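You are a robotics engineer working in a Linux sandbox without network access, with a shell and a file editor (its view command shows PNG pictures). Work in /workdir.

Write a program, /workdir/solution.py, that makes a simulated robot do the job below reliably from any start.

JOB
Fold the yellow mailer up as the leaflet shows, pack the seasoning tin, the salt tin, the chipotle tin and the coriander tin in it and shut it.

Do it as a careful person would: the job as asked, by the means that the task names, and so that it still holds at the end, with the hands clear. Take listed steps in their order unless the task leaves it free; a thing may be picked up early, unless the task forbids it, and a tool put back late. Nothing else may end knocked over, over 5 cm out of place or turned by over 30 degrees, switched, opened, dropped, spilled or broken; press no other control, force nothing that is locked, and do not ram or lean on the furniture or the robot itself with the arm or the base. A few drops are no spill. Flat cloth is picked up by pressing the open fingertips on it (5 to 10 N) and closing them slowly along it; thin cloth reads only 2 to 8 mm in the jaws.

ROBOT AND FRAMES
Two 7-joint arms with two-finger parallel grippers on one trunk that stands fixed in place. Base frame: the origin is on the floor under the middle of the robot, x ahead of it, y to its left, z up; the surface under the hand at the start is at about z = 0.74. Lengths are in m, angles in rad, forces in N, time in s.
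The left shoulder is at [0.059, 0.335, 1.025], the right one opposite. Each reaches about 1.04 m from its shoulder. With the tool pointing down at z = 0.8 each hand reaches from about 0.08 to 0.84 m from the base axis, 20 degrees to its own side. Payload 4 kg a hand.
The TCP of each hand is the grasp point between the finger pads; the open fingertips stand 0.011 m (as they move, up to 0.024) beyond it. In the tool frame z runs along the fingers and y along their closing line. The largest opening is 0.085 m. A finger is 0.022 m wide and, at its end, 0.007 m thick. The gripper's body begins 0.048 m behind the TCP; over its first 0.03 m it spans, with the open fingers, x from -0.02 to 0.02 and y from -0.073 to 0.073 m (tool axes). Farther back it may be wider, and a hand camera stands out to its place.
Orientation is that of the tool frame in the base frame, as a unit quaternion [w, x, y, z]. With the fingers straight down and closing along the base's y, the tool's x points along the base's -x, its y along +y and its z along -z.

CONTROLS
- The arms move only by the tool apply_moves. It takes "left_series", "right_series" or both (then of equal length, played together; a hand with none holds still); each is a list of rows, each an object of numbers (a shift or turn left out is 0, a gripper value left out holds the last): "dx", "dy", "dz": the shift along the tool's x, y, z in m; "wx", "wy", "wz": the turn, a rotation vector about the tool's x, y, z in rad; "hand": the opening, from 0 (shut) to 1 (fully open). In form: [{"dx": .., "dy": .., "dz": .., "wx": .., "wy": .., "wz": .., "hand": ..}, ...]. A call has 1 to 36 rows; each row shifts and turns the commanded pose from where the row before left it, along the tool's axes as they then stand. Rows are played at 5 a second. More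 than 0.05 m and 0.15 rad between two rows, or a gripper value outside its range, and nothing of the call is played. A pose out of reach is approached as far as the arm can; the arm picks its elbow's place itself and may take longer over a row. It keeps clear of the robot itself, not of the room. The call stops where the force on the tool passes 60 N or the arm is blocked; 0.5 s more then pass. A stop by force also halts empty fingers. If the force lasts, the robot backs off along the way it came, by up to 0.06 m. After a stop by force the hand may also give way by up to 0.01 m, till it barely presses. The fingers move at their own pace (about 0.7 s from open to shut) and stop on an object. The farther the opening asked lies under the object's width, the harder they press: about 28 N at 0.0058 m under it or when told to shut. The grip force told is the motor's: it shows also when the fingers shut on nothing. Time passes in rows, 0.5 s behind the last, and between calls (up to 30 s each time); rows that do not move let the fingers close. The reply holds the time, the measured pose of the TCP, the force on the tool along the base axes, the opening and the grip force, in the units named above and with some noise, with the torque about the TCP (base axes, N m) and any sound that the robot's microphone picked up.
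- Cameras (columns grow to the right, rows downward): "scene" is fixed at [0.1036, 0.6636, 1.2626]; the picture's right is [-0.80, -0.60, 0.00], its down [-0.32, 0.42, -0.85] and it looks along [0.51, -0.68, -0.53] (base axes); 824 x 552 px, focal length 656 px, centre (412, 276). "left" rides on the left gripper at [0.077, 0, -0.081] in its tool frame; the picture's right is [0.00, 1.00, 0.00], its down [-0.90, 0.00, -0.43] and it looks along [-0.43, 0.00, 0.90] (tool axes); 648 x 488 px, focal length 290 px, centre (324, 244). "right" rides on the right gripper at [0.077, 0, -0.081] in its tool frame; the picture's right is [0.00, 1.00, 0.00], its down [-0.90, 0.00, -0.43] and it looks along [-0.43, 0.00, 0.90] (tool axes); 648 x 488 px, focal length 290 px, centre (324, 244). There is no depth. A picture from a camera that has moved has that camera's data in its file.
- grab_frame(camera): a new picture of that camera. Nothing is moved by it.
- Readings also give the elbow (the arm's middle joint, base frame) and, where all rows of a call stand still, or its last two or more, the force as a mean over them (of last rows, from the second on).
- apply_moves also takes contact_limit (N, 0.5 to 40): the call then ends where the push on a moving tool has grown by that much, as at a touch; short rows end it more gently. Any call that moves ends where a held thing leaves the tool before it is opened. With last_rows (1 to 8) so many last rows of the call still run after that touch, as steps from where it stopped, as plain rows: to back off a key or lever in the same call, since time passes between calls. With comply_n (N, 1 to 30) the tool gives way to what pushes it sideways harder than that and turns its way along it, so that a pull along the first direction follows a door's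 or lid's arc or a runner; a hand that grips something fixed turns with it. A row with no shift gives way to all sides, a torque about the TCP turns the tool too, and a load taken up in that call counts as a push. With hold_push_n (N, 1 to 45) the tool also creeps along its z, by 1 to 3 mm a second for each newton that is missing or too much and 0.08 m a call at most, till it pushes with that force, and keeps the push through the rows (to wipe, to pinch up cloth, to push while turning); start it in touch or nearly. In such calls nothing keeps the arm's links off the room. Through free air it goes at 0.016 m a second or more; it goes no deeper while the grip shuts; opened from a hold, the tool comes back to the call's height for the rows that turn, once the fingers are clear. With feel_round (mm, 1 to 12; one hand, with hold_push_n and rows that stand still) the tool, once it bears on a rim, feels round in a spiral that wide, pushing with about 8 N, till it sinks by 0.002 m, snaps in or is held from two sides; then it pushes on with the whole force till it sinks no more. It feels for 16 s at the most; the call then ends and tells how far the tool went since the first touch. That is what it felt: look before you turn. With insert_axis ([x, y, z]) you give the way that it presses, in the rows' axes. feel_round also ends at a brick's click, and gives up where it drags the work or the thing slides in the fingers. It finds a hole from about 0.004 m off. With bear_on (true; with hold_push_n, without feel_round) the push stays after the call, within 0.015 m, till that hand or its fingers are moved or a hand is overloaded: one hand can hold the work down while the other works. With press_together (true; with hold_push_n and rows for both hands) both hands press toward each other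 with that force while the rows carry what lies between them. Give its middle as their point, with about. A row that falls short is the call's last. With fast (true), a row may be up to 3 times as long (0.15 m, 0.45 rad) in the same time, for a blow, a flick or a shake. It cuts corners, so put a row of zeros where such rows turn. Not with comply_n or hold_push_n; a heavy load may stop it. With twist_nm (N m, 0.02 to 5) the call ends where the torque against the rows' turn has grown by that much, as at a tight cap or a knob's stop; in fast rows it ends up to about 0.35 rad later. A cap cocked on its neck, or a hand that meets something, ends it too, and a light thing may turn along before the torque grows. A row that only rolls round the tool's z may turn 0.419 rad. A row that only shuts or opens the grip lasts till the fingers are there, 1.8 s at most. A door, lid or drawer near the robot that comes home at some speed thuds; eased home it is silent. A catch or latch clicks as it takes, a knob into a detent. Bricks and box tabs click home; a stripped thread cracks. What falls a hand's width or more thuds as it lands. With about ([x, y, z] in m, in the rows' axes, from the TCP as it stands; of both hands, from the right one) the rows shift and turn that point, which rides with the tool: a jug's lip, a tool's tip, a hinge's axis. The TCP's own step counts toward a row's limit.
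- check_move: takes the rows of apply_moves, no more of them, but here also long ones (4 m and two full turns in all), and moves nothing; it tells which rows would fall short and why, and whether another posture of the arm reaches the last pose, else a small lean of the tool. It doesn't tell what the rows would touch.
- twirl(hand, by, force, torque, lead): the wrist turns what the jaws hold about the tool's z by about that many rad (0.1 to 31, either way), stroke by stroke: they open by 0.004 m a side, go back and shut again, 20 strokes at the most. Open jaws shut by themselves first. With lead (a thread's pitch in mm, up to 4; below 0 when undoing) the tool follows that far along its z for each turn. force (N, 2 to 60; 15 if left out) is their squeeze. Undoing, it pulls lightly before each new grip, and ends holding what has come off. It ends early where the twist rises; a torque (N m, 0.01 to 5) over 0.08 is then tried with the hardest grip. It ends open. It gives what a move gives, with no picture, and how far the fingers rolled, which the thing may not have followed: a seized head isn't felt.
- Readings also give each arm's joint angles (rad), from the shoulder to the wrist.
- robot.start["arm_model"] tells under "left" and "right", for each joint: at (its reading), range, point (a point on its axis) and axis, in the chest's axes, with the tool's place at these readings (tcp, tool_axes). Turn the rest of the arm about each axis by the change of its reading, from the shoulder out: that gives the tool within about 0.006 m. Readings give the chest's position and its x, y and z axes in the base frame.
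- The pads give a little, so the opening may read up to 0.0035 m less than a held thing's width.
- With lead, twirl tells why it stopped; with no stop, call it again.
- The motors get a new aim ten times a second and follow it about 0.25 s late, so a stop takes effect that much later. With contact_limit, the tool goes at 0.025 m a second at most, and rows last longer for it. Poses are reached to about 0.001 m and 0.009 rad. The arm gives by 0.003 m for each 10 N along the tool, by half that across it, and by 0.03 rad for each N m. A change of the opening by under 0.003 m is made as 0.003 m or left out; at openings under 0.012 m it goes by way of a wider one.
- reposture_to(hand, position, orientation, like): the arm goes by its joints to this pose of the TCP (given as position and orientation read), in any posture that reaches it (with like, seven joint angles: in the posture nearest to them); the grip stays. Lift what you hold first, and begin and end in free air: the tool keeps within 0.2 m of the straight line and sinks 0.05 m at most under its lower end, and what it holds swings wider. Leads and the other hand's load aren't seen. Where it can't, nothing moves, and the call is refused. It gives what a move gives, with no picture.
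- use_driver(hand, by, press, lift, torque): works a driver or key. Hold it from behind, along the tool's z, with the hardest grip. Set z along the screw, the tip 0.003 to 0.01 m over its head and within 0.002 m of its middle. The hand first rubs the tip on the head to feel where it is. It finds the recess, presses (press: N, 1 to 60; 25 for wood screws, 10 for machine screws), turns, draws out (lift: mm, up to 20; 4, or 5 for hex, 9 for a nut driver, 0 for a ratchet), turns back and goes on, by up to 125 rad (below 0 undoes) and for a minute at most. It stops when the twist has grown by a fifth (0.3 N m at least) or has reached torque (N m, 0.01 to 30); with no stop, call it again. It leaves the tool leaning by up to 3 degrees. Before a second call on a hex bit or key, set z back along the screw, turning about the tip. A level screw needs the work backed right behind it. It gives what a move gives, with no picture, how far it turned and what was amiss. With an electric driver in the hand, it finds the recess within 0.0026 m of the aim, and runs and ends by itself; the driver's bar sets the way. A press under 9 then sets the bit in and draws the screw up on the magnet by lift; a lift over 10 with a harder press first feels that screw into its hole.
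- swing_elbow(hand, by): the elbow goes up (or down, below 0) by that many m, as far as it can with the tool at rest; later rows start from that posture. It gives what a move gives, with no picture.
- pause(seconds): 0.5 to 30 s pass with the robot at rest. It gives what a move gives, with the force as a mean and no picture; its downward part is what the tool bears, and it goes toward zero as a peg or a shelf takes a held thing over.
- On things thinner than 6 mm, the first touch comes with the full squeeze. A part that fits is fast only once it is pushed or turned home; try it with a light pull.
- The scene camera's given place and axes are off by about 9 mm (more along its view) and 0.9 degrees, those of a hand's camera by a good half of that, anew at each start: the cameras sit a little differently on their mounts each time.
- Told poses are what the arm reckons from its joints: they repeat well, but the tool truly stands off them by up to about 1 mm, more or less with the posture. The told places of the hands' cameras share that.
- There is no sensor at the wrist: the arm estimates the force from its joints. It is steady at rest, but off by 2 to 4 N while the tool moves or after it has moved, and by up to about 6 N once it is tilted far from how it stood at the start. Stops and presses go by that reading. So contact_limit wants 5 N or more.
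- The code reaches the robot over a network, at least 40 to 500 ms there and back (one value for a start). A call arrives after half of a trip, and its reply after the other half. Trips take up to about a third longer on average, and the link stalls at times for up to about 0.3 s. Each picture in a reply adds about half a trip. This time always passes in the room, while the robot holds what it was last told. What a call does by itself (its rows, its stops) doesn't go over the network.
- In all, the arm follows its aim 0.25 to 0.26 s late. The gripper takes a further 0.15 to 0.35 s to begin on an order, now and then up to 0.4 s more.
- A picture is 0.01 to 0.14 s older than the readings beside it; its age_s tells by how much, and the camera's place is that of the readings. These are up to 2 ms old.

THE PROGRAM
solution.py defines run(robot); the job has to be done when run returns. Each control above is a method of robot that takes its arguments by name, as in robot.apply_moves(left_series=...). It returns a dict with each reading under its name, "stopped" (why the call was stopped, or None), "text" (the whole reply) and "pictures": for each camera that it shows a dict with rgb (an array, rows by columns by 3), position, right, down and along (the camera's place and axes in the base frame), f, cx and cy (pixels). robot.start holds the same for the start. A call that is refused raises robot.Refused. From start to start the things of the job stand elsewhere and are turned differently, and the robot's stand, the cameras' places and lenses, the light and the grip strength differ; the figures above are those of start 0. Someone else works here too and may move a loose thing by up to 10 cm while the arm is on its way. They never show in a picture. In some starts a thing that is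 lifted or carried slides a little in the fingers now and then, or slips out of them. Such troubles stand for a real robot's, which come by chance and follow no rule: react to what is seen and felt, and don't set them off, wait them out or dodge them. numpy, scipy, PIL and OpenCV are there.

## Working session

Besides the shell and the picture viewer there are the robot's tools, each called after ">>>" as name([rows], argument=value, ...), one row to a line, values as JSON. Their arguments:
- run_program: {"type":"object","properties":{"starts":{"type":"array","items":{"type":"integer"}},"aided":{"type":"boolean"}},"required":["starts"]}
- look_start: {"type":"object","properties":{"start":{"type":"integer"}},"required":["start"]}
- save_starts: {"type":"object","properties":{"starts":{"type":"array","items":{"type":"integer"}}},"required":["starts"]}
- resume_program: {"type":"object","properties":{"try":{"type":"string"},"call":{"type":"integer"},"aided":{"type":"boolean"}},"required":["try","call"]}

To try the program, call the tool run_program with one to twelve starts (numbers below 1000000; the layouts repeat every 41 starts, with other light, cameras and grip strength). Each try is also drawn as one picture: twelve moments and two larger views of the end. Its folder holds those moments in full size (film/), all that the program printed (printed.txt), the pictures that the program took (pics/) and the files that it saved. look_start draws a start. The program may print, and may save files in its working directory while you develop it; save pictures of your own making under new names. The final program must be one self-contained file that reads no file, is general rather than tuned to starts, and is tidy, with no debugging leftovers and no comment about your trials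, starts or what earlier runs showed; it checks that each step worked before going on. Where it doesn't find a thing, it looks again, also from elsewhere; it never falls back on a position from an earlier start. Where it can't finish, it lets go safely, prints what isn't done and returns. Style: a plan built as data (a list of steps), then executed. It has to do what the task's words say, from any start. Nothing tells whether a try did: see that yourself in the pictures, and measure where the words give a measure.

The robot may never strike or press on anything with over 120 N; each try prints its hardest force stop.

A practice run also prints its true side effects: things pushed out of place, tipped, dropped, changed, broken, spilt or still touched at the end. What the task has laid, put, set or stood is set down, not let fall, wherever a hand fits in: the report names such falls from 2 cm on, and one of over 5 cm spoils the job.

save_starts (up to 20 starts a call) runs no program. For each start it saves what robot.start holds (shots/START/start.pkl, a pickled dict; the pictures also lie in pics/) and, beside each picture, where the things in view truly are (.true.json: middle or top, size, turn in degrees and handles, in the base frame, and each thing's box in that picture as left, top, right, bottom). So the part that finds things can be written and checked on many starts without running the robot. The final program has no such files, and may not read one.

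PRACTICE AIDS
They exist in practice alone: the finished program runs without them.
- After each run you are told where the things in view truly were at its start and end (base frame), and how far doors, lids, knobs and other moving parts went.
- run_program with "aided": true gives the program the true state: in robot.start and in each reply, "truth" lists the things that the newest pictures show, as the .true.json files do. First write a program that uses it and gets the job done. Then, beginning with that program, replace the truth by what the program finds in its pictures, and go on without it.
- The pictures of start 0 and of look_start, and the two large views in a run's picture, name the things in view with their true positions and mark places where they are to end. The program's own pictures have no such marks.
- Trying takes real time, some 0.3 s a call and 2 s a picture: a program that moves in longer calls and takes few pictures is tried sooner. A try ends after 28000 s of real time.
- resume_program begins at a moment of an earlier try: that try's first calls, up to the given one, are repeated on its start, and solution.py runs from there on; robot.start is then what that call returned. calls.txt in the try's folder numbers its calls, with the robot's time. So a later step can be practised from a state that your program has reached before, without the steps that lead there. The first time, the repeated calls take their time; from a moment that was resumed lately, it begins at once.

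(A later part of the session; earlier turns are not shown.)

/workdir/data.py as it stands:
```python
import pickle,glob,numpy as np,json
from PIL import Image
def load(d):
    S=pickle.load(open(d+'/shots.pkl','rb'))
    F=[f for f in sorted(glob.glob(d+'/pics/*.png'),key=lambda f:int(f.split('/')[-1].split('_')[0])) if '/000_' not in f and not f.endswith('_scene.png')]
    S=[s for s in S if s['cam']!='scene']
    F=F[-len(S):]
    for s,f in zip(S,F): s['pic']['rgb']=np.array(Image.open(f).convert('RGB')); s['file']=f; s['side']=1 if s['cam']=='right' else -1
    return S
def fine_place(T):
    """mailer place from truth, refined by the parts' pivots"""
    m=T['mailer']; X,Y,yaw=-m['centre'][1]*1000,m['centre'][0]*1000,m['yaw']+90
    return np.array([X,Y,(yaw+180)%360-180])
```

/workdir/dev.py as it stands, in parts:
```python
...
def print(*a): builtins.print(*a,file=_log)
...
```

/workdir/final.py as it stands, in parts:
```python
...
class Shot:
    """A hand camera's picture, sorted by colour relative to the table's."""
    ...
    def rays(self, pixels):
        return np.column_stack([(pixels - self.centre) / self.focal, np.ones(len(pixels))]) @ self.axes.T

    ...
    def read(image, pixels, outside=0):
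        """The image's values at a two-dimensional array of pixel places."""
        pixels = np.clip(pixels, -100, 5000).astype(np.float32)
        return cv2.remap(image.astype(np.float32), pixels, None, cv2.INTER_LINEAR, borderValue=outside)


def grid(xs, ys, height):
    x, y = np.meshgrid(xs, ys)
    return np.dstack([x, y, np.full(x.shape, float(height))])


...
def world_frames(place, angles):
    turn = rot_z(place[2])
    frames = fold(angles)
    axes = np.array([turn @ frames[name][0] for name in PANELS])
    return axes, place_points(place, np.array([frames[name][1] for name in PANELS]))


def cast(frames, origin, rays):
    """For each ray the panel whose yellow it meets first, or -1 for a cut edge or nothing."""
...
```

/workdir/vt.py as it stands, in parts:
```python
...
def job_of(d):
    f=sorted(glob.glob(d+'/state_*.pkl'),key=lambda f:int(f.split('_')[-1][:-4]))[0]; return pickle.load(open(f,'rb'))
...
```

```bash
cd /workdir && cat src/f_fold.py src/g_plan.py
```

```text
# ---------------------------------------------------------------- folding

CREASE_TIME = 7


def lift_edge(job, side, hinge, outward, axes, radius, squeeze, top, brace=0):
    """Presses the side of the shut fingers against a flat panel's edge and takes it up by friction."""
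    def at(angle, distance, height=-2):
        run, rise = distance * unit(angle)
        return Pose(vec(*hinge, height + rise) + (run + 6.5) * vec(*outward, 0), axes, 0)

    job.go(side, [at(0, radius + 7, 100)])
    job.look(sides=[side])
    job.go(side, [at(0, radius + 7, 40), at(0, radius + 7, 7), at(0, radius + 7, 7)], 25)
    job.arms.adopt(side)
    job.go(side, [at(0, radius + 7)], 10)
    job.go(side, [at(0, radius - 4)], 3)
    felt = job.in_mailer(job.arms.measured(side)).tip - at(0, radius).tip
    pressed = radius + felt[:2] @ outward - squeeze
    job.together({side: [at(0, pressed)], -side: [shifted(job.aim(-side), *(brace * vec(*outward)))]}, 3)
    job.go(side, [at(angle, pressed) for angle in top * np.linspace(0, 1, 11)[1:] ** 1.4], 7)
    job.arms.wait(3)
    job.go(side, [at(top, radius + 20), at(0.55 * top, radius + 35)], 15)


def sweep(job, side, at, start, end, step=8):
    job.go(side, [at(angle) for angle in np.linspace(start, end, 2 + int(abs(end - start) / 12))], step)


def overfold(job, side, at, start, top, end, seconds=CREASE_TIME):
    """Pushes a panel well past its place and keeps it there, so that it springs back to about a right angle."""
    sweep(job, side, at, start, top)
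    if seconds:
        job.arms.wait(seconds)
    sweep(job, side, at, top, end, 12)


def rod(angle):
    """The left fingers under the lid's wing, with the back wall at this angle."""
    return touch({"back": angle}, "left wing", -98, 190, tool(LEFT, 88, 8, 52), off=8)


def raise_back_wall(job):
    """Creases the back hinge by lifting the front of the blank, then gets under the lid and lifts that."""
    if job.angle("back") < 13:
        job.hold(LEFT, pose(LEFT, -15, 82, 0, 0, 0, 35), 19)
        lift_edge(job, RIGHT, (25, HALF_DEPTH), (0, -1), tool(RIGHT, 0, 90, 5), 161, 4, 50)
        job.go(RIGHT, [pose(RIGHT, 60, -150, 150, 0, 0, 20), pose(RIGHT, 60, -30, 150, 80, 10, 28),
                       pose(RIGHT, 60, -30, 60, 95, 10, 28)])
        job.together({RIGHT: [pose(RIGHT, 60, -30, 12, 95, 10, 28)], LEFT: [pose(LEFT, 60, 70, 110, 0, 0, 35)]}, 8)
        job.go(RIGHT, [pose(RIGHT, 60, -30, -10, 95, 10, 28)], 8)
        job.rest(LEFT)
        job.angles["back"] = 20
    else:
        job.hold(RIGHT, pose(RIGHT, 60, -30, 0, 95, 10, 28), 15)
    job.look({"back": (0, 70)}, [LEFT])
    if job.angle("back") < 13:
        raise Trouble("the front of the blank did not come up")
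    entry = pose(LEFT, 150, 185, 14, 88, 8, 52)
    job.go(LEFT, [shifted(entry, z=110), entry])
    job.go(LEFT, [pose(LEFT, 92, 188, 14, 88, 8, 52)], 10)
    overfold(job, LEFT, rod, 20, 102, 35, 3)
    job.draw_back(LEFT, 80)
    job.lift(RIGHT, 60)
    job.rest()
    job.angles["back"] = 52


def set_back_wall(job):
    """Leans the lid far forward over the floor while the other hand holds the flat side wall down."""
    def pushing(angle):
        x, y, off, azimuth, lean = (np.interp(angle, (98, 101, 104, 108, 114, 122, 130, 139), column) for column in (
            (98, 85, 75, 62, 55, 45, 35, 30), (190, 170, 140, 112, 97, 97, 97, 97), (8, 4, 1, 0, 0, 0, 0, 0),
            (8, 25, 25, 25, 25, 25, 25, 25), (52, 52, 52, 52, 52, 52, 42, 42)))
        return touch({"back": angle}, "back", -x, y, tool(LEFT, 88, azimuth, lean), off)

    job.hold(RIGHT, pose(RIGHT, 162, 0, 0, -180, 0, 16, 66), 18)
    start = job.angle("back") - 14
    job.go(LEFT, [shifted(drawn_back(rod(start), 90), z=40), drawn_back(rod(start), 60), rod(start)])
    sweep(job, LEFT, rod, start, 98, 12)
    job.go(LEFT, [pushing(angle) for angle in (101, 104, 108, 114, 122, 130, 139, 149, 158)], 8)
    job.arms.wait(CREASE_TIME)
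    sweep(job, LEFT, lambda angle: touch({"back": angle}, "back", -30, 97, tool(LEFT, 88, 25, 42)), 158, 80, 12)
    free = job.aim(LEFT)
    job.together({LEFT: [shifted(free, -60, 15, 60), shifted(free, -170, 15, 90)],
                  RIGHT: [shifted(job.aim(RIGHT), z=height) for height in (40, 100)]})
    job.rest()
    job.angles.update({"back": 87, **dict.fromkeys(both("back ear"), -20)})


def set_front_wall(job):
    def pushing(angle, lean=25, radius=45):
        return touch({"front": angle}, "front", -64, -HALF_DEPTH - radius, tool(RIGHT, -180, -30, lean))

    holder = pose(LEFT, 90, 19, 0, 88, -10, 38)
    job.hold(LEFT, holder, 24, [shifted(holder, -80, -14, 100), shifted(holder, -20, -4, 40), shifted(holder, z=25)])
    job.go(RIGHT, [pose(RIGHT, 140, -125, 150, -90), pose(RIGHT, 60, -135, 110, -180, 90, 5)])
    if job.angle("front") < 18:
        lift_edge(job, RIGHT, (-76, -HALF_DEPTH), (0, -1), tool(RIGHT, -180, 90, 5), 58, 7, 58, brace=3)
        job.angles["front"] = 28
        if job.measure(RIGHT, "front", 0, 70) < 15:
            raise Trouble("the front wall did not come up")
    job.go(RIGHT, [pushing(25, 0, 85), pushing(10, 25, 75)], 20)
    overfold(job, RIGHT, pushing, 11, 158, 70)
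    job.together({RIGHT: [drawn_back(job.aim(RIGHT), 60), pose(RIGHT, 150, -120, 130, -90, 0, 10)],
                  LEFT: [shifted(job.aim(LEFT), z=30), drawn_back(shifted(job.aim(LEFT), z=30), 130)]})
    job.rest()
    job.angles.update({"front": 88, **dict.fromkeys(both("front ear"), -20)})


def hold_floor(job, side, x=12, lean=17):
    p = pose(side, x, -8, 0, 85, -10, lean)
    job.hold(side, p, 20, [shifted(p, side * 130, -7, 120), shifted(p, z=100)])


def release_floor(job, side):
    job.lift(side, 125)
    job.go(side, [pose(side, 150, -15, 130, 82, 0, 20), rest_pose(side)])


def fold_ears(job, side, top=148):
    """Swings the two ears of one side in, each pushed low at its far end."""
    walls = {wall: min(91, job.angle(wall)) for wall in ("front", "back")}
    back, front = part("back ear", side), part("front ear", side)
    reach = lambda angle: side * np.interp(angle, (60, 140), (121, 124))

    def behind(angle):
        swing = np.interp(angle, (0, 60, 135), (10, 0, -25))
        return touch({**walls, back: angle}, back, reach(angle), 70, tool(side, 83 + 0.85 * min(swing, 0), swing, 51))

    def before(angle):
        axes = tool(side, 85, np.interp(angle, (0, 90), (-85, 0)), np.interp(angle, (0, 90), (15, 22)))
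        return touch({**walls, front: angle}, front, reach(angle), -66, axes)

    hold_floor(job, -side)
    if job.angle(back) < 62:
        job.go(side, [pose(side, 175, 70, 110, 83, 10, 35), pose(side, 155, 100, 35, 83, 15, 51),
                      pose(side, 120, 98, 20, 83, 10, 51)])
        overfold(job, side, behind, 0, top, 60)
        job.go(side, [pose(side, 140, 25, 30, 83, 0, 46), pose(side, 175, 0, 110, 83, 0, 25), rest_pose(side)])
    if job.angle(front) < 62:
        job.settle(side, ELBOW_WIDE)
        job.go(side, [pose(side, 160, -40, 100, 85, 0, 15), shifted(before(-55), z=70), before(-55)])
        overfold(job, side, before, -55, top, 60)
        job.draw_back(side, 70)
        job.rest(side)
    release_floor(job, -side)
    job.angles.update({back: 87, front: 87, **{wall: angle - 4 for wall, angle in walls.items()}})


def right_walls(job, side, top=96):
    """Folding the ears has pushed the front and back walls out; this sets them upright again."""
    behind = lambda angle: touch({"back": angle}, "back", side * 65, 100, tool(side, 87, 20, 55))
    before = lambda angle: touch({"front": angle}, "front", side * 45, -100, tool(side, 85, -60, 12))
    round_back = [pose(side, 195, 0, 110, 85, 0, 35), pose(side, 195, 60, 70, 87, 10, 55), pose(side, 160, 110, 65, 87, 20, 55)]
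    hold_floor(job, -side, 25, 14)
    job.go(side, round_back + [behind(60)])
    overfold(job, side, behind, 60, top, 65, 3)
    job.go(side, round_back[::-1] + [pose(side, 160, -40, 120, 85, 0, 15), shifted(before(55), z=60), before(55)])
    overfold(job, side, before, 55, top, 60, 3)
    job.lift(side, 70)
    job.rest(side)
    release_floor(job, -side)
    job.angles.update(front=87, back=86)


def straddle(side, x, z, lean, gap):
    """Open fingers astride a side wall, the outer one's tip at (x, z)."""
    middle = vec(x, z) - gap / 2 * unit(-lean)
    return Pose(vec(side * middle[0], -10, middle[1]), rot_x(3) @ tool(side, 90, 0, lean), gap)


def hold_for_side(job, side):
    """Holds the mailer with the other hand: by the finished side wall, or else by the floor."""
    if -side not in job.rolled:
        return hold_floor(job, -side, 25, 14)
    job.go(-side, [straddle(-side, 98, 100, 0, 26)])
    job.check_unmoved(side)
    job.go(-side, [straddle(-side, 98, 100, 0, 26), straddle(-side, 98, 24, 0, 26)], 15)
    job.go(-side, [straddle(-side, 86.5, 24, 0, 3)])
    job.go(-side, [straddle(-side, 86.5, 18, 0, 3)], 3)


def release_after_side(job, side):
    job.rest(side)
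    if -side in job.rolled:
        job.set_gap(-side, 26)
    release_floor(job, -side)


def rolled_angles(side):
    return {part(name, side): angle for name, angle in (
        ("outer", 90), ("top", 83), ("inner", 97), ("front ear", 90), ("back ear", 90))}


def roll_side(job, side):
    """Raises an outer side wall, tips its inner wall over the ears and pinches it down until the tab is in."""
    outer, top, inner = (part(name, side) for name in ("outer", "top", "inner"))

    def pushing(outer_angle, top_angle, inner_angle, x):
        angles = {outer: outer_angle, top: top_angle, inner: inner_angle}
        return touch(angles, inner, side * x, -12, tool(side, 87, -8, 32))

    hold_for_side(job, side)
    if job.angle(outer) < 35:
        if job.angle(outer) + job.angle(top) + job.angle(inner) < 6:
            lift_edge(job, side, (side * 150, -8), (side, 0), tool(side, 85, 180, 5), 59.5, 5.5, 45)
            job.angles.update({inner: 10})
            if job.measure(side, inner, -10, 60) < 5:
                raise Trouble("the side wall did not come up")
        job.go(side, [shifted(pushing(0, 0, 25, 240), z=30), pushing(0, 0, 25, 240), pushing(0, 0, 7, 225)], 20)
        job.go(side, [pushing(0, 0, 9, 205), *(pushing(angle, 5, 20, 200) for angle in (0, 10, 20, 35, 50)),
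                      pushing(65, 6, 24, 192), pushing(80, 6, 24, 180), pushing(92, 6, 24, 172)], 12)
        job.go(side, [pushing(97, *knee) for knee in ((20, 25, 173), (40, 28, 177), (60, 35, 183), (75, 50, 190))], 6)
        job.arms.wait(5)
        job.draw_back(side, 70)
    entry = straddle(side, 130, 30, 30, FULL_GAP)
    job.go(side, [drawn_back(entry, 85)._replace(gap=job.aim(side).gap)])
    job.set_gap(side, FULL_GAP)
    job.go(side, [entry], 15)
    job.go(side, [straddle(side, x, z, lean, FULL_GAP) for x, z, lean in ((115, 35, 35), (102, 40, 42), (90, 42, 48))], 10)
    for z, lean, gap in ((42, 45, 68), (42, 30, 56), (36, 18, 46), (26, 11, 35), (16, 4, 31), (9, 0, 29), (10, 0, 22), (13, 0, 12)):
        job.go(side, [straddle(side, 90, z, lean, gap)] * 2, 8, ramp=True)
    job.go(side, [straddle(side, 87, 14, 0, 3)] * 2)
    job.arms.wait(3)
    pinched = job.arms.measured(side).gap < 11.5
    job.go(side, [straddle(side, 98, 14, 0, 28)] * 3, 8)
    job.lift(side, 100, 20)
    release_after_side(job, side)
    job.angles.update(rolled_angles(side))
    job.look({outer: (0, 95)})
    if pinched and job.angle(outer) > 84:
        job.rolled.add(side)
        job.angles.update(rolled_angles(side))


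def press_tabs_home(job):
    """Presses on the tops of the rolled side walls; if that was in vain, rights the other walls first."""
    if job.presses:
        right_walls(job, LEFT)
    job.presses += 1
    for side in SIDES:
        on_top = pose(side, 84, -4, 61, 85, 0, 6)
        job.go(side, [shifted(on_top, z=60)])
        job.check_unmoved(-side)
        job.go(side, [shifted(on_top, z=8)], 20)
        job.go(side, [shifted(on_top, z=-13)], 4)
        job.arms.wait(3)
        job.lift(side, 70, 20)
        job.rest(side)


# ---------------------------------------------------------------- packing

SLOTS = {"seasoning": (-25, 0), "chipotle": (25, 0), "salt": (-25, 1), "coriander": (25, 1)}
SLOT_Y = 3


def pack(job, name):
    grasp = take(job, name, True)
    if grasp is None:
        put_aside(job, name)
        grasp = take(job, name, True)
        if grasp is None:
            raise Trouble(f"the {name} tin can't be taken by its sides")
    side, (x, layer) = grasp.side, SLOTS[name]
    floor = BOARD + layer * TIN_HEIGHT
    axes = rot_x(PACKING_LEAN) @ tool(side, 90)
    slot = Pose(vec(x, SLOT_Y - PACKING_LEAN / 6, floor + grasp.pose.tip[2]), axes, grasp.pose.gap)
    beside = Pose(vec(side * 200, 0, 40), rot_x(PACKING_LEAN) @ tool(side, 80), slot.gap)
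    try:
        job.go(side, [beside], 30)
        job.look(sides=[-side])
        if holding(job, grasp):
            job.go(side, [shifted(beside, z=50), slot._replace(tip=vec(*slot.tip[:2], 90))], 25)
            set_down(job, grasp, job.in_world(slot))
    except Trouble:
        if holding(job, grasp):
            job.lift(side, 90, 20)
            stand_aside(job, name, grasp)
        raise
    del job.tins[name]
    above = job.shots([side])
    job.go(side, [job.aim(side)._replace(tip=vec(side * 160, -10, 140))])
    if find_tin(above, name, place_points(job.place, slot.tip), (30, 20), floor + TIN_HEIGHT) is not None:
        job.packed.add(name)
    job.rest(side)


# ---------------------------------------------------------------- the lid

FLAP_SET = 52


def upright_lid(job):
    return {name: job.angle(name) for name in ("back", "lid")}


def bend_flap(job, top=110):
    """Bends the tuck flap only so far that its spring, against the front wall, will keep the lid shut."""
    def gripping(gap):
        return Pose(spot(upright_lid(job), "lid", -62, 165), tool(LEFT, 0, 0, 75), gap)

    def pushing(angle):
        axes = tool(RIGHT, 85, -90, np.interp(angle, (0, 90), (-10, 8)))
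        return touch({**upright_lid(job), "flap": angle}, "flap", 5, 249, axes)

    job.go(LEFT, [pose(LEFT, 220, 0, 150, 45, 0, 45, 30), drawn_back(gripping(30), 95)])
    job.check_unmoved(RIGHT)
    job.go(LEFT, [drawn_back(gripping(30), 95), gripping(30)], 15)
    job.go(LEFT, [gripping(0)])
    start = job.angle("flap") - 25
    job.go(RIGHT, [pose(RIGHT, 170, 0, 240, 80, 0, 10), pushing(start)._replace(tip=vec(40, pushing(start).tip[1], 240)), pushing(start)])
    overfold(job, RIGHT, pushing, start, top, 45, 0)
    job.go(RIGHT, [job.aim(RIGHT)._replace(tip=vec(*job.aim(RIGHT).tip[:2], 240)), pose(RIGHT, 170, 0, 240, 80, 0, 10)])
    job.set_gap(LEFT, 30)
    job.draw_back(LEFT, 110)
    job.rest()
    job.angles["flap"] = FLAP_SET


def bend_wing(job, side, top=163):
    """Bends a wing of the lid in while the other hand presses on the lid's top edge."""
    wing, beside = part("wing", side), pose(side, 220, 20, 150, -95, 0, 40)

    def pressing(height):
        return Pose(spot(upright_lid(job), "lid", side * 5, 208.9) + vec(0, -3, height), tool(-side, 85, 0, 15), 0)

    def pushing(angle):
        axes = tool(side, -95, np.interp(angle, (0, 90, 170), (10, 0, -4)), 72)
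        return touch({**upright_lid(job), wing: angle}, wing, side * 112, 151, axes)

    job.go(-side, [pose(-side, 150, 20, 215, 82, 0, 20), pressing(50)])
    job.check_unmoved(side)
    job.go(-side, [pressing(25), pressing(8)])
    job.go(-side, [pressing(-8)], 4)
    start = job.angle(wing) - 25
    job.go(side, [beside, drawn_back(pushing(start), 80), pushing(start)])
    if job.arms.measured(-side).tip[2] < pressing(-5).tip[2]:
        raise Trouble("the holding fingers slipped off the lid")
    overfold(job, side, pushing, start, top, 55)
    job.together({side: [drawn_back(job.aim(side), 80), beside],
                  -side: [pressing(55), pose(-side, 150, 20, 215, 82, 0, 20)]})
    job.rest()
    job.angles[wing] = 100


def lid_tilt(job):
    return job.angle("back") + job.angle("lid") - 90


def measure_lid(job):
    """The flap stands out in front of a lid that has come up again, and is held in under one that is down."""
    job.look({"lid": (0, 92)})
    shots = job.shots()
    options = [{**job.angles, "lid": lid, "flap": flap} for lid in span(45, 45, 2.5) for flap in (FLAP_SET, 90)]
    job.angles = max(options, key=lambda angles: merit(shots, job.place, angles, "lid"))


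def shut_lid(job):
    """Brings the lid down between two fingers, the front one tucking the flap in behind the front wall."""
    def between(front, z, gap, lean=0):
        y, z = vec(front, z) + gap / 2 * unit(lean)
        return pose(RIGHT, -25, y, z, 0, -90, lean, gap)

    def tucking(lid, flap, gap):
        angles = {"back": job.angle("back"), "lid": lid + 90 - job.angle("back"), "flap": flap}
        _, y, z = spot(angles, "flap", 0, 239) - BOARD / 2 * fold(angles)["flap"][0][:, 2]
        return between(y, z - 1.5, gap)

    def backstop(off):
        return touch(upright_lid(job), "back", -28, 81, tool(LEFT, 87, 25, 55), off)

    round_back = [pose(LEFT, 195, 0, 110, 85, 0, 35), pose(LEFT, 195, 70, 70, 87, 10, 55),
                  shifted(backstop(25), -60, 10, 30), backstop(15)]
    job.look()
    job.go(LEFT, round_back)
    job.go(LEFT, [backstop(0.5)], 5)
    tilt = lid_tilt(job)
    tucked = tilt > 62 and job.angle("flap") > 75
    first = between(-66, 85, 75) if tucked else tucking(tilt, job.angle("flap"), 56)
    job.go(RIGHT, [pose(RIGHT, 120, 0, 240, 45, 0, 0, first.gap), shifted(first, z=45), shifted(first, z=15)])
    if not tucked:
        arc = ((2, 80, 56), (10, 85, 56), (20, 85, 54), (30, 85, 50), (38, 88, 45), (44, 97, 45), (49, 106, 46))
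        job.go(RIGHT, [tucking(max(lid, min(tilt, 49)), flap, gap) for lid, flap, gap in arc], 4, ramp=True)
        for stage in ((-36, 91, 45, 4), (-36, 82, 45, 8), (-36, 72, 46, 13), (-39, 67, 49, 13), (-52, 72, 61, 2)):
            job.go(RIGHT, [between(*stage)] * 2, 4, ramp=True)
    for stage in ((-60, 70, 69), (-66, 66, 75), (-66, 60, 75), (-66, 53, 75)):
        job.go(RIGHT, [between(*stage)] * 2, 4, ramp=True)
    job.arms.wait(CREASE_TIME + 3)
    job.lift(RIGHT, 15, 4)
    job.lift(RIGHT, 140)
    job.go(LEFT, round_back[::-1])
    job.rest()
    job.arms.wait(5)
    job.angles.update(lid=90, flap=90)
    measure_lid(job)


# ---------------------------------------------------------------- the plan

Step = namedtuple("Step", "name action creases done tries essential", defaults=[4, True])


def at_least(limit, *creases):
    return lambda job: all(job.angle(name) >= limit for name in creases)


def prepare(job):
    clear_work_place(job)
    square_up(job)


def make_plan():
    """Each step: what it does, the creases to measure afterwards with their ranges, and when it is done."""
    walls = {"front": (50, 110), "back": (50, 110)}
    plan = [Step("find the blank and the tins", survey, {}, lambda job: job.table is not None),
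            Step("lay the blank square, clear of the tins", prepare, {},
                 lambda job: lies_at(job, work_place(job, 280), 1.5) and not tins_in_the_way(job)),
            Step("raise the back wall", raise_back_wall, {"back": (0, 100)}, at_least(38, "back")),
            Step("set the back wall upright", set_back_wall,
                 {"back": (30, 120), **dict.fromkeys(both("back ear"), (-60, 10))}, at_least(76, "back")),
            Step("slide the mailer to the middle", bring_back, {}, lambda job: lies_at(job, work_place(job, 150), 3)),
            Step("set the front wall upright", set_front_wall,
                 {"front": (0, 120), **dict.fromkeys(both("front ear"), (-60, 10))}, at_least(76, "front"))]
    for side in SIDES:
        ears = [part("front ear", side), part("back ear", side)]
        plan.append(Step(f"fold the {NAME[side]} ears in", partial(fold_ears, side=side),
                         {**walls, **dict.fromkeys(ears, (-60, 120))}, at_least(62, *ears)))
    plan.append(Step("right the front and back walls", partial(right_walls, side=LEFT), walls, at_least(85, *walls)))
    for side in SIDES:
        plan.append(Step(f"roll the {NAME[side]} side wall", partial(roll_side, side=side),
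                         {part("outer", side): (0, 95)}, lambda job, side=side: side in job.rolled))
    plan.append(Step("press the tabs home", press_tabs_home, walls,
                     lambda job: job.presses and job.arms.clicks >= 2, tries=2, essential=False))
    for name in SLOTS:
        plan.append(Step(f"pack the {name} tin", partial(pack, name=name), {}, lambda job, name=name: name in job.packed))
    plan.append(Step("bend the tuck flap", bend_flap, {"flap": (0, 120)}, at_least(40, "flap")))
    for side in SIDES:
        wing = part("wing", side)
        plan.append(Step(f"bend the {wing} in", partial(bend_wing, side=side), {wing: (0, 130)}, at_least(86, wing)))
    plan.append(Step("shut the lid", shut_lid, {}, lambda job: lid_tilt(job) > 85))
    return plan


def attempt(name, action, *arguments):
    try:
        action(*arguments)
    except Trouble as trouble:
        print(f"{name}: {trouble}")
        return False
    return True


def carry_out(job, step):
    for _ in range(step.tries):
        if step.done(job):
            break
        if not attempt(step.name, step.action, job):
            if not any(attempt("get clear", job.get_clear) for _ in range(3)):
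                return False
        if job.place is not None:
            attempt("look at the mailer", job.look, step.creases)
    return step.done(job)


def run(robot):
    job, plan = Job(robot), make_plan()
    undone = []
    for index, step in enumerate(plan):
        if not carry_out(job, step):
            undone += plan[index:] if step.essential else [step]
            if step.essential:
                break
    print("Not done: " + "; ".join(step.name for step in undone) if undone else "The mailer is folded, packed and shut.")
```

```bash
cd /workdir && cat devrun.py vt.py vl.py; cat S L; ls runs/063_start2 runs/061_start20
```

```text
"""dev: runs final.py with logging against the truth; state saved after every step for resuming"""
import sys, time, pickle, glob, os, traceback
import final as F, numpy as np
from final import *
from rec import *
np.set_printoptions(precision=1,suppress=True,linewidth=200)
AB=lambda n:''.join(w[0] for w in n.split()).upper() if ' ' in n else n[:2]
def tru(r):
    m=r.T.get('mailer')
    return (vec(-m['centre'][1]*1000,m['centre'][0]*1000,wrap(m['yaw']+90)) if m else None),{NM[n]:t['now'] for n,t in r.T.items() if 'now' in t},(m or {}).get('tilt')
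JF=open('joints.txt','w',buffering=1)
def main(robot,state=None,until=None,plan=None):
    r=Rec(robot); job=Job(r)
    if 'left_position' not in robot.start: raise SystemExit
    if state:
        job.__dict__.update(pickle.load(open(state,'rb')));
        job.arms.clicks=job.__dict__.pop('clicks',0)
        r.n=int(state.split('_')[-1][:-4])
        for s in SIDES: job.arms.aim[s]=job.arms.aim[s]._replace(gap=round(job.arms.aim[s].gap))
    look=Job.look; t0=time.time()
    def lk(self,scans=(),sides=SIDES):
        prior=(self.place.copy(),dict(self.angles),set()); n0=len(r.shots); seen={}
        try:
            mv=look(self,scans,sides)
            if mv>25: log('  MOVED',round(mv))
            return mv
        finally:
            for s in r.shots[n0:]:
                s.update(prior=prior,scans=dict(scans),group=n0,wood=self.wood,errors=self.mount_errors,result=(self.place,self.angles)); seen.update({NM[n]:t['now'] for n,t in s['truth'].items() if 'now' in t})
            pickle.dump(r.shots,open('shots.pkl','wb'))
            p,a,tilt=tru(r)
            if p is not None:
                e=self.place-p; e[2]=wrap(e[2])
                log(f'  look#{r.n}',p,('ERR'+str(e)) if (abs(e)>[1.6,1.6,1.1]).any() else '',f'tilt{tilt}' if tilt else '',' '.join(f'{AB(n)}={v:.0f}'+(f'({self.angle(n):.0f})' if abs(v-self.angle(n))>3 else '') for n,v in sorted(seen.items()) if abs(v-self.angle(n))>3 or n in dict(scans) or abs(v-last.get(n,0))>4)); last.update(seen)
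            else: log(f'  look#{r.n}',self.place,' '.join(f'{AB(n)}={v:.0f}' for n,v in sorted(self.angles.items()) if n in dict(scans) or abs(v-last.get(n,0))>4)); last.update(self.angles)
    last={}; Job.look=lk
    ft=F.find_tin
    def find(shots,name,around,reach,height=18):
        x=ft(shots,name,around,reach,height); t=r.T.get(name+' tin')
        if t:
            p=vec(-t['centre'][1]*1000,t['centre'][0]*1000,t['yaw']+90)
            if x is None or np.linalg.norm(x[:2]-p[:2])>2.5 or t['tilt'] or height>18: log(f'  tin#{r.n}',name,x,'true',p,t['centre'][2],t['tilt'])
        elif x is None: log(f'  tin#{r.n}',name,None)
        return x
    F.find_tin=find
    ml=F.measure_lid
    def mlid(job):
        n0=len(r.shots); ml(job); sh=job.shots()
        log('  lid merits',job.angle('lid'),job.angle('flap'),[(l,f,round(merit(sh,job.place,{**job.angles,'lid':l,'flap':f},'lid'))) for l,f in((52.5,52),(75,90),(85,90),(90,90),(90,52))])
    F.measure_lid=mlid
    call=Arms.call; ext={}
    def cl(self,c,**kw):
        x=call(self,c,**kw)
        if c=='check_move' and 'short' in x['text']: log('   check:',x['text'][:200])
        if c in('apply_moves','reposture_to','swing_elbow'):
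            builtins.print(r.n,c[:3],*[f"{NAME[s][0]} tip {self.measured(s).tip.round()} q {np.array(x[NAME[s]+'_joint angles'])} el {to_world(x[NAME[s]+'_elbow']).round()} F {self.force(s).round()}" for s in SIDES],file=JF)
            for s in SIDES:
                q=np.array(x[NAME[s]+'_joint angles']); f=np.linalg.norm(x[NAME[s]+'_force']); ext['F'+NAME[s][0]]=max(ext.get('F'+NAME[s][0],0),round(f))
                for j,l in enumerate([2.8,2.05,2.8,2.4,2.5,1.9,2.9]):
                    if abs(q[j])>l: k=f'{NAME[s][0]}q{j+1}'; ext[k]=max(ext.get(k,0),round(abs(q[j]),2))
                el=to_world(x[NAME[s]+'_elbow'])
                if el[0]>610: ext['elX']=max(ext.get('elX',0),round(el[0]))
                if np.hypot(*el[:2])<190: ext['mast']=min(ext.get('mast',999),round(np.hypot(*el[:2])))
                if q[2]>0.3: ext[NAME[s][0]+'q3+']=max(ext.get(NAME[s][0]+'q3+',0),round(q[2],2))
        return x
    Arms.call=cl; F.print=log
    for step in plan or make_plan():
        if until and until in step.name: break
        ok=carry_out(job,step)
        if ext or not ok: log(f'#{r.n} t={job.arms.reply["time"]:.0f} {time.time()-t0:.0f}s',step.name,'ok' if ok else 'FAILED',' '.join(f'{k}={v}' for k,v in ext.items()),(job.table.edge,job.table.back) if 'find' in step.name and ok else '')
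        ext.clear()
        if not ok and step.essential: break
        pickle.dump({'clicks':job.arms.clicks,**{k:v for k,v in job.__dict__.items() if k!='arms'}},open(f'state_{r.n}.pkl','wb'))
    return job
import sys,pickle,glob,numpy as np,cv2
from final import *
import data
def job_of(d):
    f=sorted(glob.glob(d+'/state_*.pkl'),key=lambda f:int(f.split('_')[-1][:-4]))[0]; return pickle.load(open(f,'rb'))
_c={}
def shot(d,n):
    if d not in _c: _c[d]=(data.load(d),job_of(d))
    S,J=_c[d]; s=[s for s in S if s['n']==n][0]
    return s,Shot(s['pic'],s['side'],J['wood'][s['side']],J['mount_errors'][s['side']])
if __name__=='__main__':
    rows=[]
    for d,n in (('runs/058_start0',312),('runs/058_start1',23),('runs/058_start8',400)):
        s,sh=shot(d,n); m=np.dstack([sh.lids['seasoning']*255,sh.label*255,sh.hidden*120]).astype(np.uint8)
        rows.append(np.vstack([s['pic']['rgb'],m]))
    cv2.imwrite('pics/m.png',cv2.resize(np.hstack(rows),None,fx=.7,fy=.7)[...,::-1])
"""replay saved looks: usage vl.py [-a] run..."""
import sys,copy
from vt import *
from rec import NM
from multiprocessing import Pool
AB=lambda n:''.join(w[0] for w in n.split()).upper() if ' ' in n else n[:2]
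def replay(d,allv=False):
    S=data.load(d); out=[]; groups={}
    for s in S:
        if 'group' in s: groups.setdefault(s['group'],[]).append(s)
    for g,G in groups.items():
        if not G[0]['scans'] and not allv: continue
        T={}; [T.update({NM[n]:t['now'] for n,t in s['truth'].items() if 'now' in t}) for s in G]
        job=Job.__new__(Job); job.place,ang,_=copy.deepcopy(G[0]['prior']); job.angles=ang
        job.shots=lambda sides:[Shot(s['pic'],s['side'],s['wood'][s['side']],s['errors'][s['side']]) for s in G]
        try: job.look(G[0]['scans'])
        except Trouble as e: out.append(f"{G[-1]['n']}:TROUBLE"); continue
        m=[s['truth']['mailer'] for s in G if 'mailer' in s['truth']]
        e=job.place-data.fine_place({'mailer':m[-1]}) if m else np.zeros(3); e[2]=wrap(e[2])
        bad=[f"{AB(n)}={T[n]:.0f}({job.angle(n):.0f})" for n in (T if allv else G[0]['scans']) if n in T and abs(T[n]-job.angle(n))>(5 if allv else 3)]
        if abs(e).max()>2: bad.append(str(e.round(1)))
        if bad: out.append(f"{G[-1]['n']}:"+','.join(bad))
    return d+f' ({len(groups)}) '+'  '.join(out)
if __name__=='__main__':
    from functools import partial
    A=sys.argv[1:]; al='-a' in A; A=[a for a in A if a!='-a']
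    for r in Pool(2).imap(partial(replay,allv=al),A): print(r)
#!/bin/bash
# short summary of logs
cd /workdir; for d in runs/${1}*; do echo "== $d"; grep -v 'as much as was asked\|held thing left' $d/log.txt | awk '/look#/{ if (match($0,/ERR\[[^]]*\]/)) { s=substr($0,RSTART+4,RLENGTH-5); n=split(s,a," "); m=0; for(i=1;i<=n;i++){v=a[i]<0?-a[i]:a[i]; if(v>m)m=v}; if(m>3) print }; if (/tilt/) print; next } /tin#/{ if (/None/|| $NF!=0) print; next } /heard: click/{next} /^#/{ if (/FAILED|elX=6[3-9]|mast|q3\+|q4|q5|q6|F[rl]=([5-9][0-9])/ && !/find the blank/ && !/front wall upright ok Fr=[12][0-9] Fl=5[0-3] *$/) print; next } {print}' ; done | sed 's/; the commanded.*//; s/np.float64//g; s/\. / /g; s/\.\]/]/g; s/  */ /g' | cut -c1-190
#!/bin/bash
# L [run prefix] : compact logs ; L -v = all looks
cd /workdir; v=0; [ "$1" = -v ] && v=1 && shift
p=${1:-$(ls runs | sort | tail -1 | cut -d_ -f1)}
for d in runs/${p}*; do echo "== $d"; if [ $v = 1 ]; then cat $d/log.txt; else awk '!(/look#/ && !/=|ERR|tilt/)' $d/log.txt | grep -v 'as much as was asked\|held thing left'; fi | sed 's/; the commanded.*//; s/np.float64//g; s/\. / /g; s/\.\]/]/g; s/  */ /g' | cut -c1-170; done
runs/061_start20:
calls.txt
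film.png
joints.txt
log.txt
printed.txt
shots.pkl
solution.py
state_151.pkl
state_185.pkl
state_20.pkl
state_201.pkl
state_228.pkl
state_253.pkl
state_278.pkl
state_299.pkl
state_341.pkl
state_385.pkl
state_401.pkl
state_421.pkl
state_447.pkl
state_470.pkl
state_490.pkl
state_503.pkl
state_515.pkl
state_527.pkl
state_554.pkl

runs/063_start2:
calls.txt
film
film.png
joints.txt
log.txt
pics
printed.txt
shots.pkl
solution.py
state_116.pkl
state_132.pkl
state_144.pkl
state_171.pkl
state_196.pkl
state_20.pkl
state_221.pkl
state_239.pkl
state_281.pkl
state_326.pkl
state_342.pkl
state_362.pkl
state_382.pkl
state_405.pkl
state_425.pkl
state_438.pkl
state_450.pkl
state_462.pkl
state_82.pkl
```

```bash
cd /workdir && cat data.py rec.py vm.py; tail -12 runs/063_start2/log.txt | cut -c1-220; tail -12 runs/061_start20/log.txt | cut -c1-220; ls runs/063_start2/pics | tail -8; ls runs/063_start2/film
```

```text
import pickle,glob,numpy as np,json
from PIL import Image
def load(d):
    S=pickle.load(open(d+'/shots.pkl','rb'))
    F=[f for f in sorted(glob.glob(d+'/pics/*.png'),key=lambda f:int(f.split('/')[-1].split('_')[0])) if '/000_' not in f and not f.endswith('_scene.png')]
    S=[s for s in S if s['cam']!='scene']
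    F=F[-len(S):]
    for s,f in zip(S,F): s['pic']['rgb']=np.array(Image.open(f).convert('RGB')); s['file']=f; s['side']=1 if s['cam']=='right' else -1
    return S
def fine_place(T):
    """mailer place from truth, refined by the parts' pivots"""
    m=T['mailer']; X,Y,yaw=-m['centre'][1]*1000,m['centre'][0]*1000,m['yaw']+90
    return np.array([X,Y,(yaw+180)%360-180])
"""dev: records every picture with the truth, logs calls"""
import pickle, builtins, numpy as np
_log=open('log.txt' if '/workdir'!=__import__('os').getcwd() else '/tmp/log.txt','w',buffering=1)
def log(*a): builtins.print(*a,file=_log)
NM={'front wall':'front','back wall':'back','tuck flap':'flap','lid':'lid'}
for a in ('left','right'):
    for c,d in (('front ear','front ear'),('back ear','back ear'),('outer wall','outer'),('wall top','top'),('inner wall','inner'),('lid wing','wing')): NM[f'{a} {c}']=f'{a} {d}'
class Rec:
    def __init__(s,r): s.r=r; s.start=r.start; s.Refused=r.Refused; s.n=0; s.T={}; s.label=''; s.shots=[]; s.take(r.start)
    def take(s,x):
        s.fresh={t['name'].replace('yellow mailer ','').replace('yellow ',''):t for t in x.get('truth',[]) or []}
        s.T.update(s.fresh)
    def __getattr__(s,n):
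        f=getattr(s.r,n)
        def g(**kw):
            try: x=f(**kw)
            except s.Refused as e: log('   REFUSED',n,str(e)[:200]); raise
            s.n+=1
            for l in x['text'].split('\n'):
                if any(k in l for k in('heard','stopped in','out of reach','leant')): log(f'   *** #{s.n}',l[:170])
            if n=='grab_frame':
                s.take(x); p=dict(x['pictures'][kw['camera']]); p.pop('rgb')
                s.shots.append(dict(n=s.n,cam=kw['camera'],pic=p,truth=s.fresh,label=s.label,reply={k:v for k,v in x.items() if k not in('pictures','truth')}))
                pickle.dump(s.shots,open('shots.pkl','wb'))
            return x
        return g
import sys
from vt import *
def draw(s,sh,place,angles,win=3,ov=True):
    im=cv2.resize(s['pic']['rgb'],None,fx=2,fy=2); m=match_rim(sh,world_frames(place,angles),win,slice(None),ov)
    px=sh.project(carry(world_frames(place,angles),m.panel,m.point))
    for p,f in zip(px,m.found): cv2.circle(im,tuple((2*p+.5).round().astype(int)),2,(0,90,255) if f else (255,0,0),-1)
    return im
def truth(group):
    from rec import NM
    a={}
    for s,_ in group: a.update({NM[n]:t['now'] for n,t in s['truth'].items() if 'now' in t})
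    return a
if __name__=='__main__':
    d=sys.argv[1]; G=[shot(d,int(n)) for n in sys.argv[2].split(',')]
    place,ang=G[0][0]['result']; print(place,{k:round(v) for k,v in ang.items()}); T=truth(G); print('true',{k:round(v) for k,v in T.items()})
    for name in sys.argv[3:]:
        print(name,[(a,*agreement([g[1] for g in G],place,{**ang,name:a},carried_by(name),3.0,True)) for a in range(-40,121,10)])
    cv2.imwrite('pics/m.png',cv2.resize(np.hstack([draw(s,sh,place,{**ang,**T}) for s,sh in G]),None,fx=.6,fy=.6,interpolation=cv2.INTER_AREA)[...,::-1])
  look#523 [ -1. 461.   0.]   LI=85(97) LT=94(83) LW=102(97) RI=89(97) RT=90(83) RW=102(99)
  INJECT 0
  look#525 [ -1. 461.   0.]   LI=85(97) LT=94(83) LW=102(97) RI=89(97) RT=90(83) RW=102(99)
  look#543 [ -1. 460.   0.]   LI=85(97) LT=94(83) LW=102(97) RI=89(97) RT=90(83) RW=102(99)
  lid merits 80.0 90 [(52.5, 52, 16), (75, 90, 90), (85, 90, 46), (90, 90, 49), (90, 52, 24)]
  look#549 [ -1. 460.   0.]   LI=85(97) LT=94(83) LW=102(97) RI=89(97) RT=90(83) RW=102(99)
  INJECT 0
  look#551 [ -1. 460.   0.]   LI=85(97) LT=94(83) LW=102(97) RI=89(97) RT=90(83) RW=102(99)
  look#569 [ -1. 460.   0.]   LI=85(97) LT=94(83) LW=102(97) RI=89(97) RT=90(83) RW=102(99)
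  lid merits 80.0 90 [(52.5, 52, 16), (75, 90, 91), (85, 90, 48), (90, 90, 48), (90, 52, 23)]
  look#575 [ -1. 460.   0.]   LI=85(97) LT=94(83) LW=102(97) RI=89(97) RT=90(83) RW=102(99)
#575 t=1079 1478s shut the lid FAILED Fr=6 Fl=9 
  look#492 [-16. 465.  -2.] ERR[-0.8  2.2  0.4]  LI=88(97) LT=91(83) RT=92(83)
  look#503 [-16. 468.  -2.] ERR[0.5 1.7 0.4]  fl=54 LT=91(83) RI=87(97) RT=92(83)
#503 t=1108 1309s bend the tuck flap ok Fr=9 Fl=3 
  look#505 [-16. 468.  -2.] ERR[-1.1  2.1  0.3]  LT=91(83) RT=92(83)
  look#515 [-16. 468.  -2.]   LT=91(83) RI=87(97) RT=92(83) RW=101(106)
#515 t=1150 1377s bend the right wing in ok Fr=6 Fl=11 
  look#517 [-16. 468.  -2.]   LT=91(83) RI=87(97) RT=92(83) RW=101(106)
  look#527 [-17. 468.  -2.] ERR[1.2 1.6 0.4]  LT=91(83) LW=98 RI=87(97) RT=92(83) RW=101(106)
#527 t=1194 1452s bend the left wing in ok Fr=17 Fl=3 
  look#529 [-17. 468.  -2.] ERR[1.1 1.7 0.4]  LT=91(83) RI=87(97) RT=92(83) RW=101(106)
  look#554 [-17. 471.  -1.] ERR[1.7 1.  0.4]  LI=88(97) LT=91(83) LW=98(90) RI=87(97) RT=92(83) RW=101(90)
#554 t=1265 1560s shut the lid ok Fr=14 Fl=4 
626_right.json
626_right.png
627_left.json
627_left.png
628_right.json
628_right.png
629_left.json
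629_left.png
00_0s.png
01_59s.png
02_94s.png
03_120s.png
04_173s.png
05_252s.png
06_362s.png
07_503s.png
08_690s.png
09_812s.png
10_949s.png
11_1082s.png
```

View /workdir/runs/063_start2/film.png

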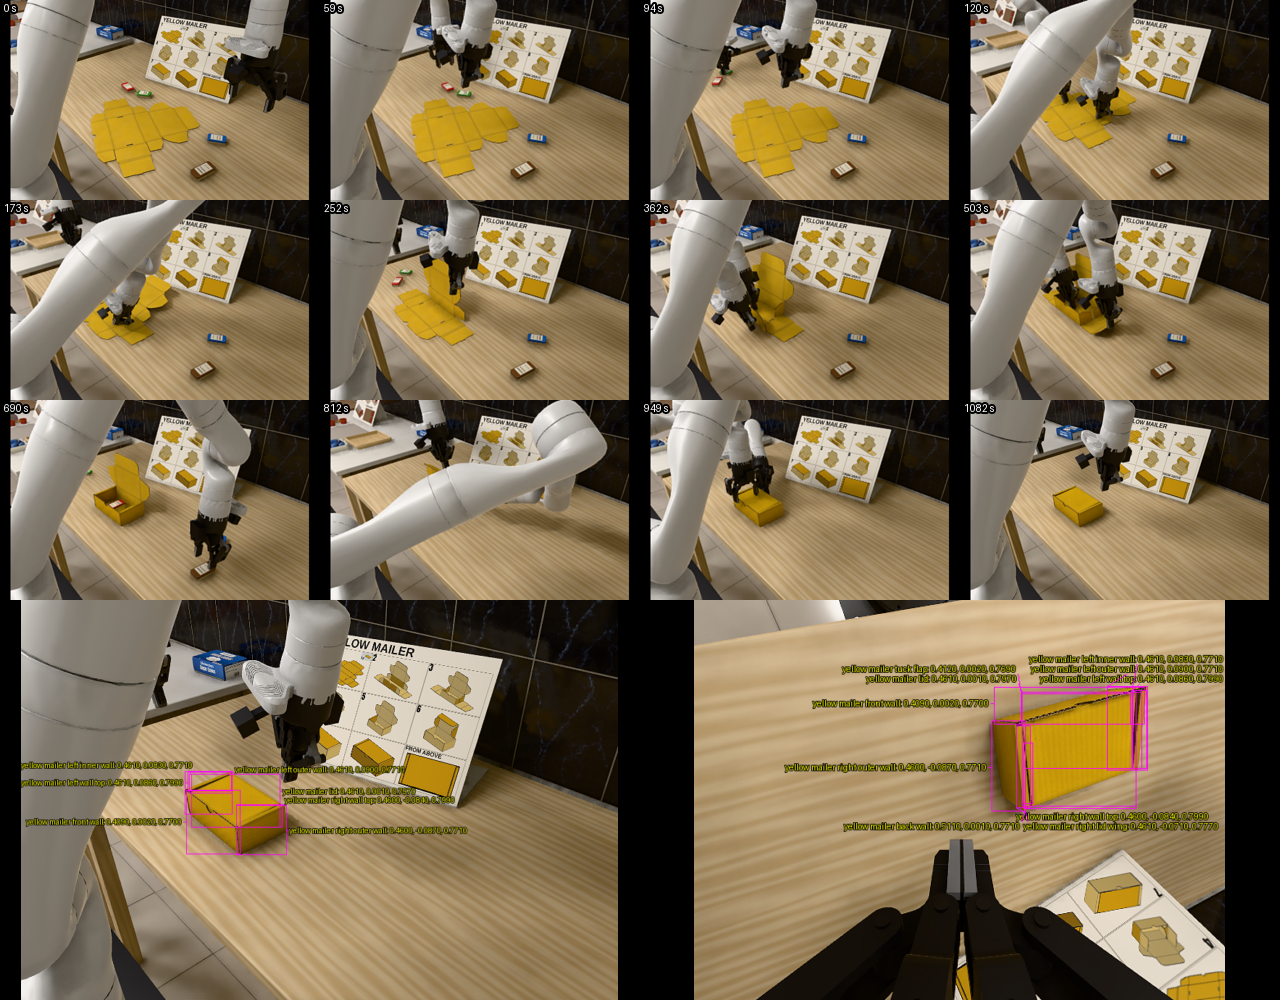

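```bash
cd /workdir && cat > vs.py <<'E'
import sys,time
from vt import *
def misfit(shots,place,angles):
    total=0
    for shot in shots:
        pixels=grid(np.arange(0,2*shot.centre[0],3),np.arange(0,2*shot.centre[1],3),0)[...,:2]
        board=shot.read(shot.board,pixels).ravel(); shown=1-shot.read(shot.hidden,pixels).ravel()
        met=cast(world_frames(place,angles),shot.place,shot.rays(pixels.reshape(-1,2)))>=0
        total+=(abs(board-met)*shown).sum()
    return total
for d in sorted(glob.glob('runs/063_*')):
    S=data.load(d); J=job_of(d)
    G=[s for s in S if 'result' in s][-2:]
    sh=[Shot(s['pic'],s['side'],J['wood'][s['side']],J['mount_errors'][s['side']]) for s in G]
    place,ang=G[0]['result']; t=time.time()
    m=[misfit(sh,place,{**ang,'lid':l,'flap':90}) for l in (92.5,90,87.5,85,82.5,80,75,65)]+[misfit(sh,place,{**ang,'lid':52,'flap':52})]
    print(d,round(ang['back']),round(ang['front']),np.round(np.array(m)-min(m)),round(min(m)),round(time.time()-t,1))
E
python3 vs.py
```

```text
runs/063_start11 91 89 [   0.    3.    3.    7.   12.   70.  187.  435. 1576.] 1846 1.8
runs/063_start16 91 88 [   0.    2.    6.    7.   22.   62.  194.  417. 1504.] 1488 1.6
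runs/063_start2 91 89 [   0.    2.    5.    8.   17.   80.  215.  454. 1551.] 1054 1.6
runs/063_start23 91 88 [0.000e+00 0.000e+00 1.000e+00 0.000e+00 1.600e+01 8.200e+01 2.270e+02
 4.670e+02 1.555e+03] 1451 1.6
runs/063_start27 91 89 [0.000e+00 1.000e+00 2.000e+00 4.000e+00 1.800e+01 8.500e+01 2.180e+02
 4.500e+02 1.552e+03] 727 1.5
runs/063_start3 91 89 [1.000e+00 0.000e+00 1.000e+00 2.000e+00 1.700e+01 8.300e+01 2.150e+02
 4.600e+02 1.551e+03] 1186 1.5
runs/063_start4 91 89 [   0.    0.    2.    5.   17.   79.  261.  520. 1655.] 1873 1.7
runs/063_start7 92 89 [1.000e+00 0.000e+00 2.000e+00 2.000e+00 2.600e+01 9.200e+01 2.080e+02
 4.590e+02 1.588e+03] 974 1.7
```

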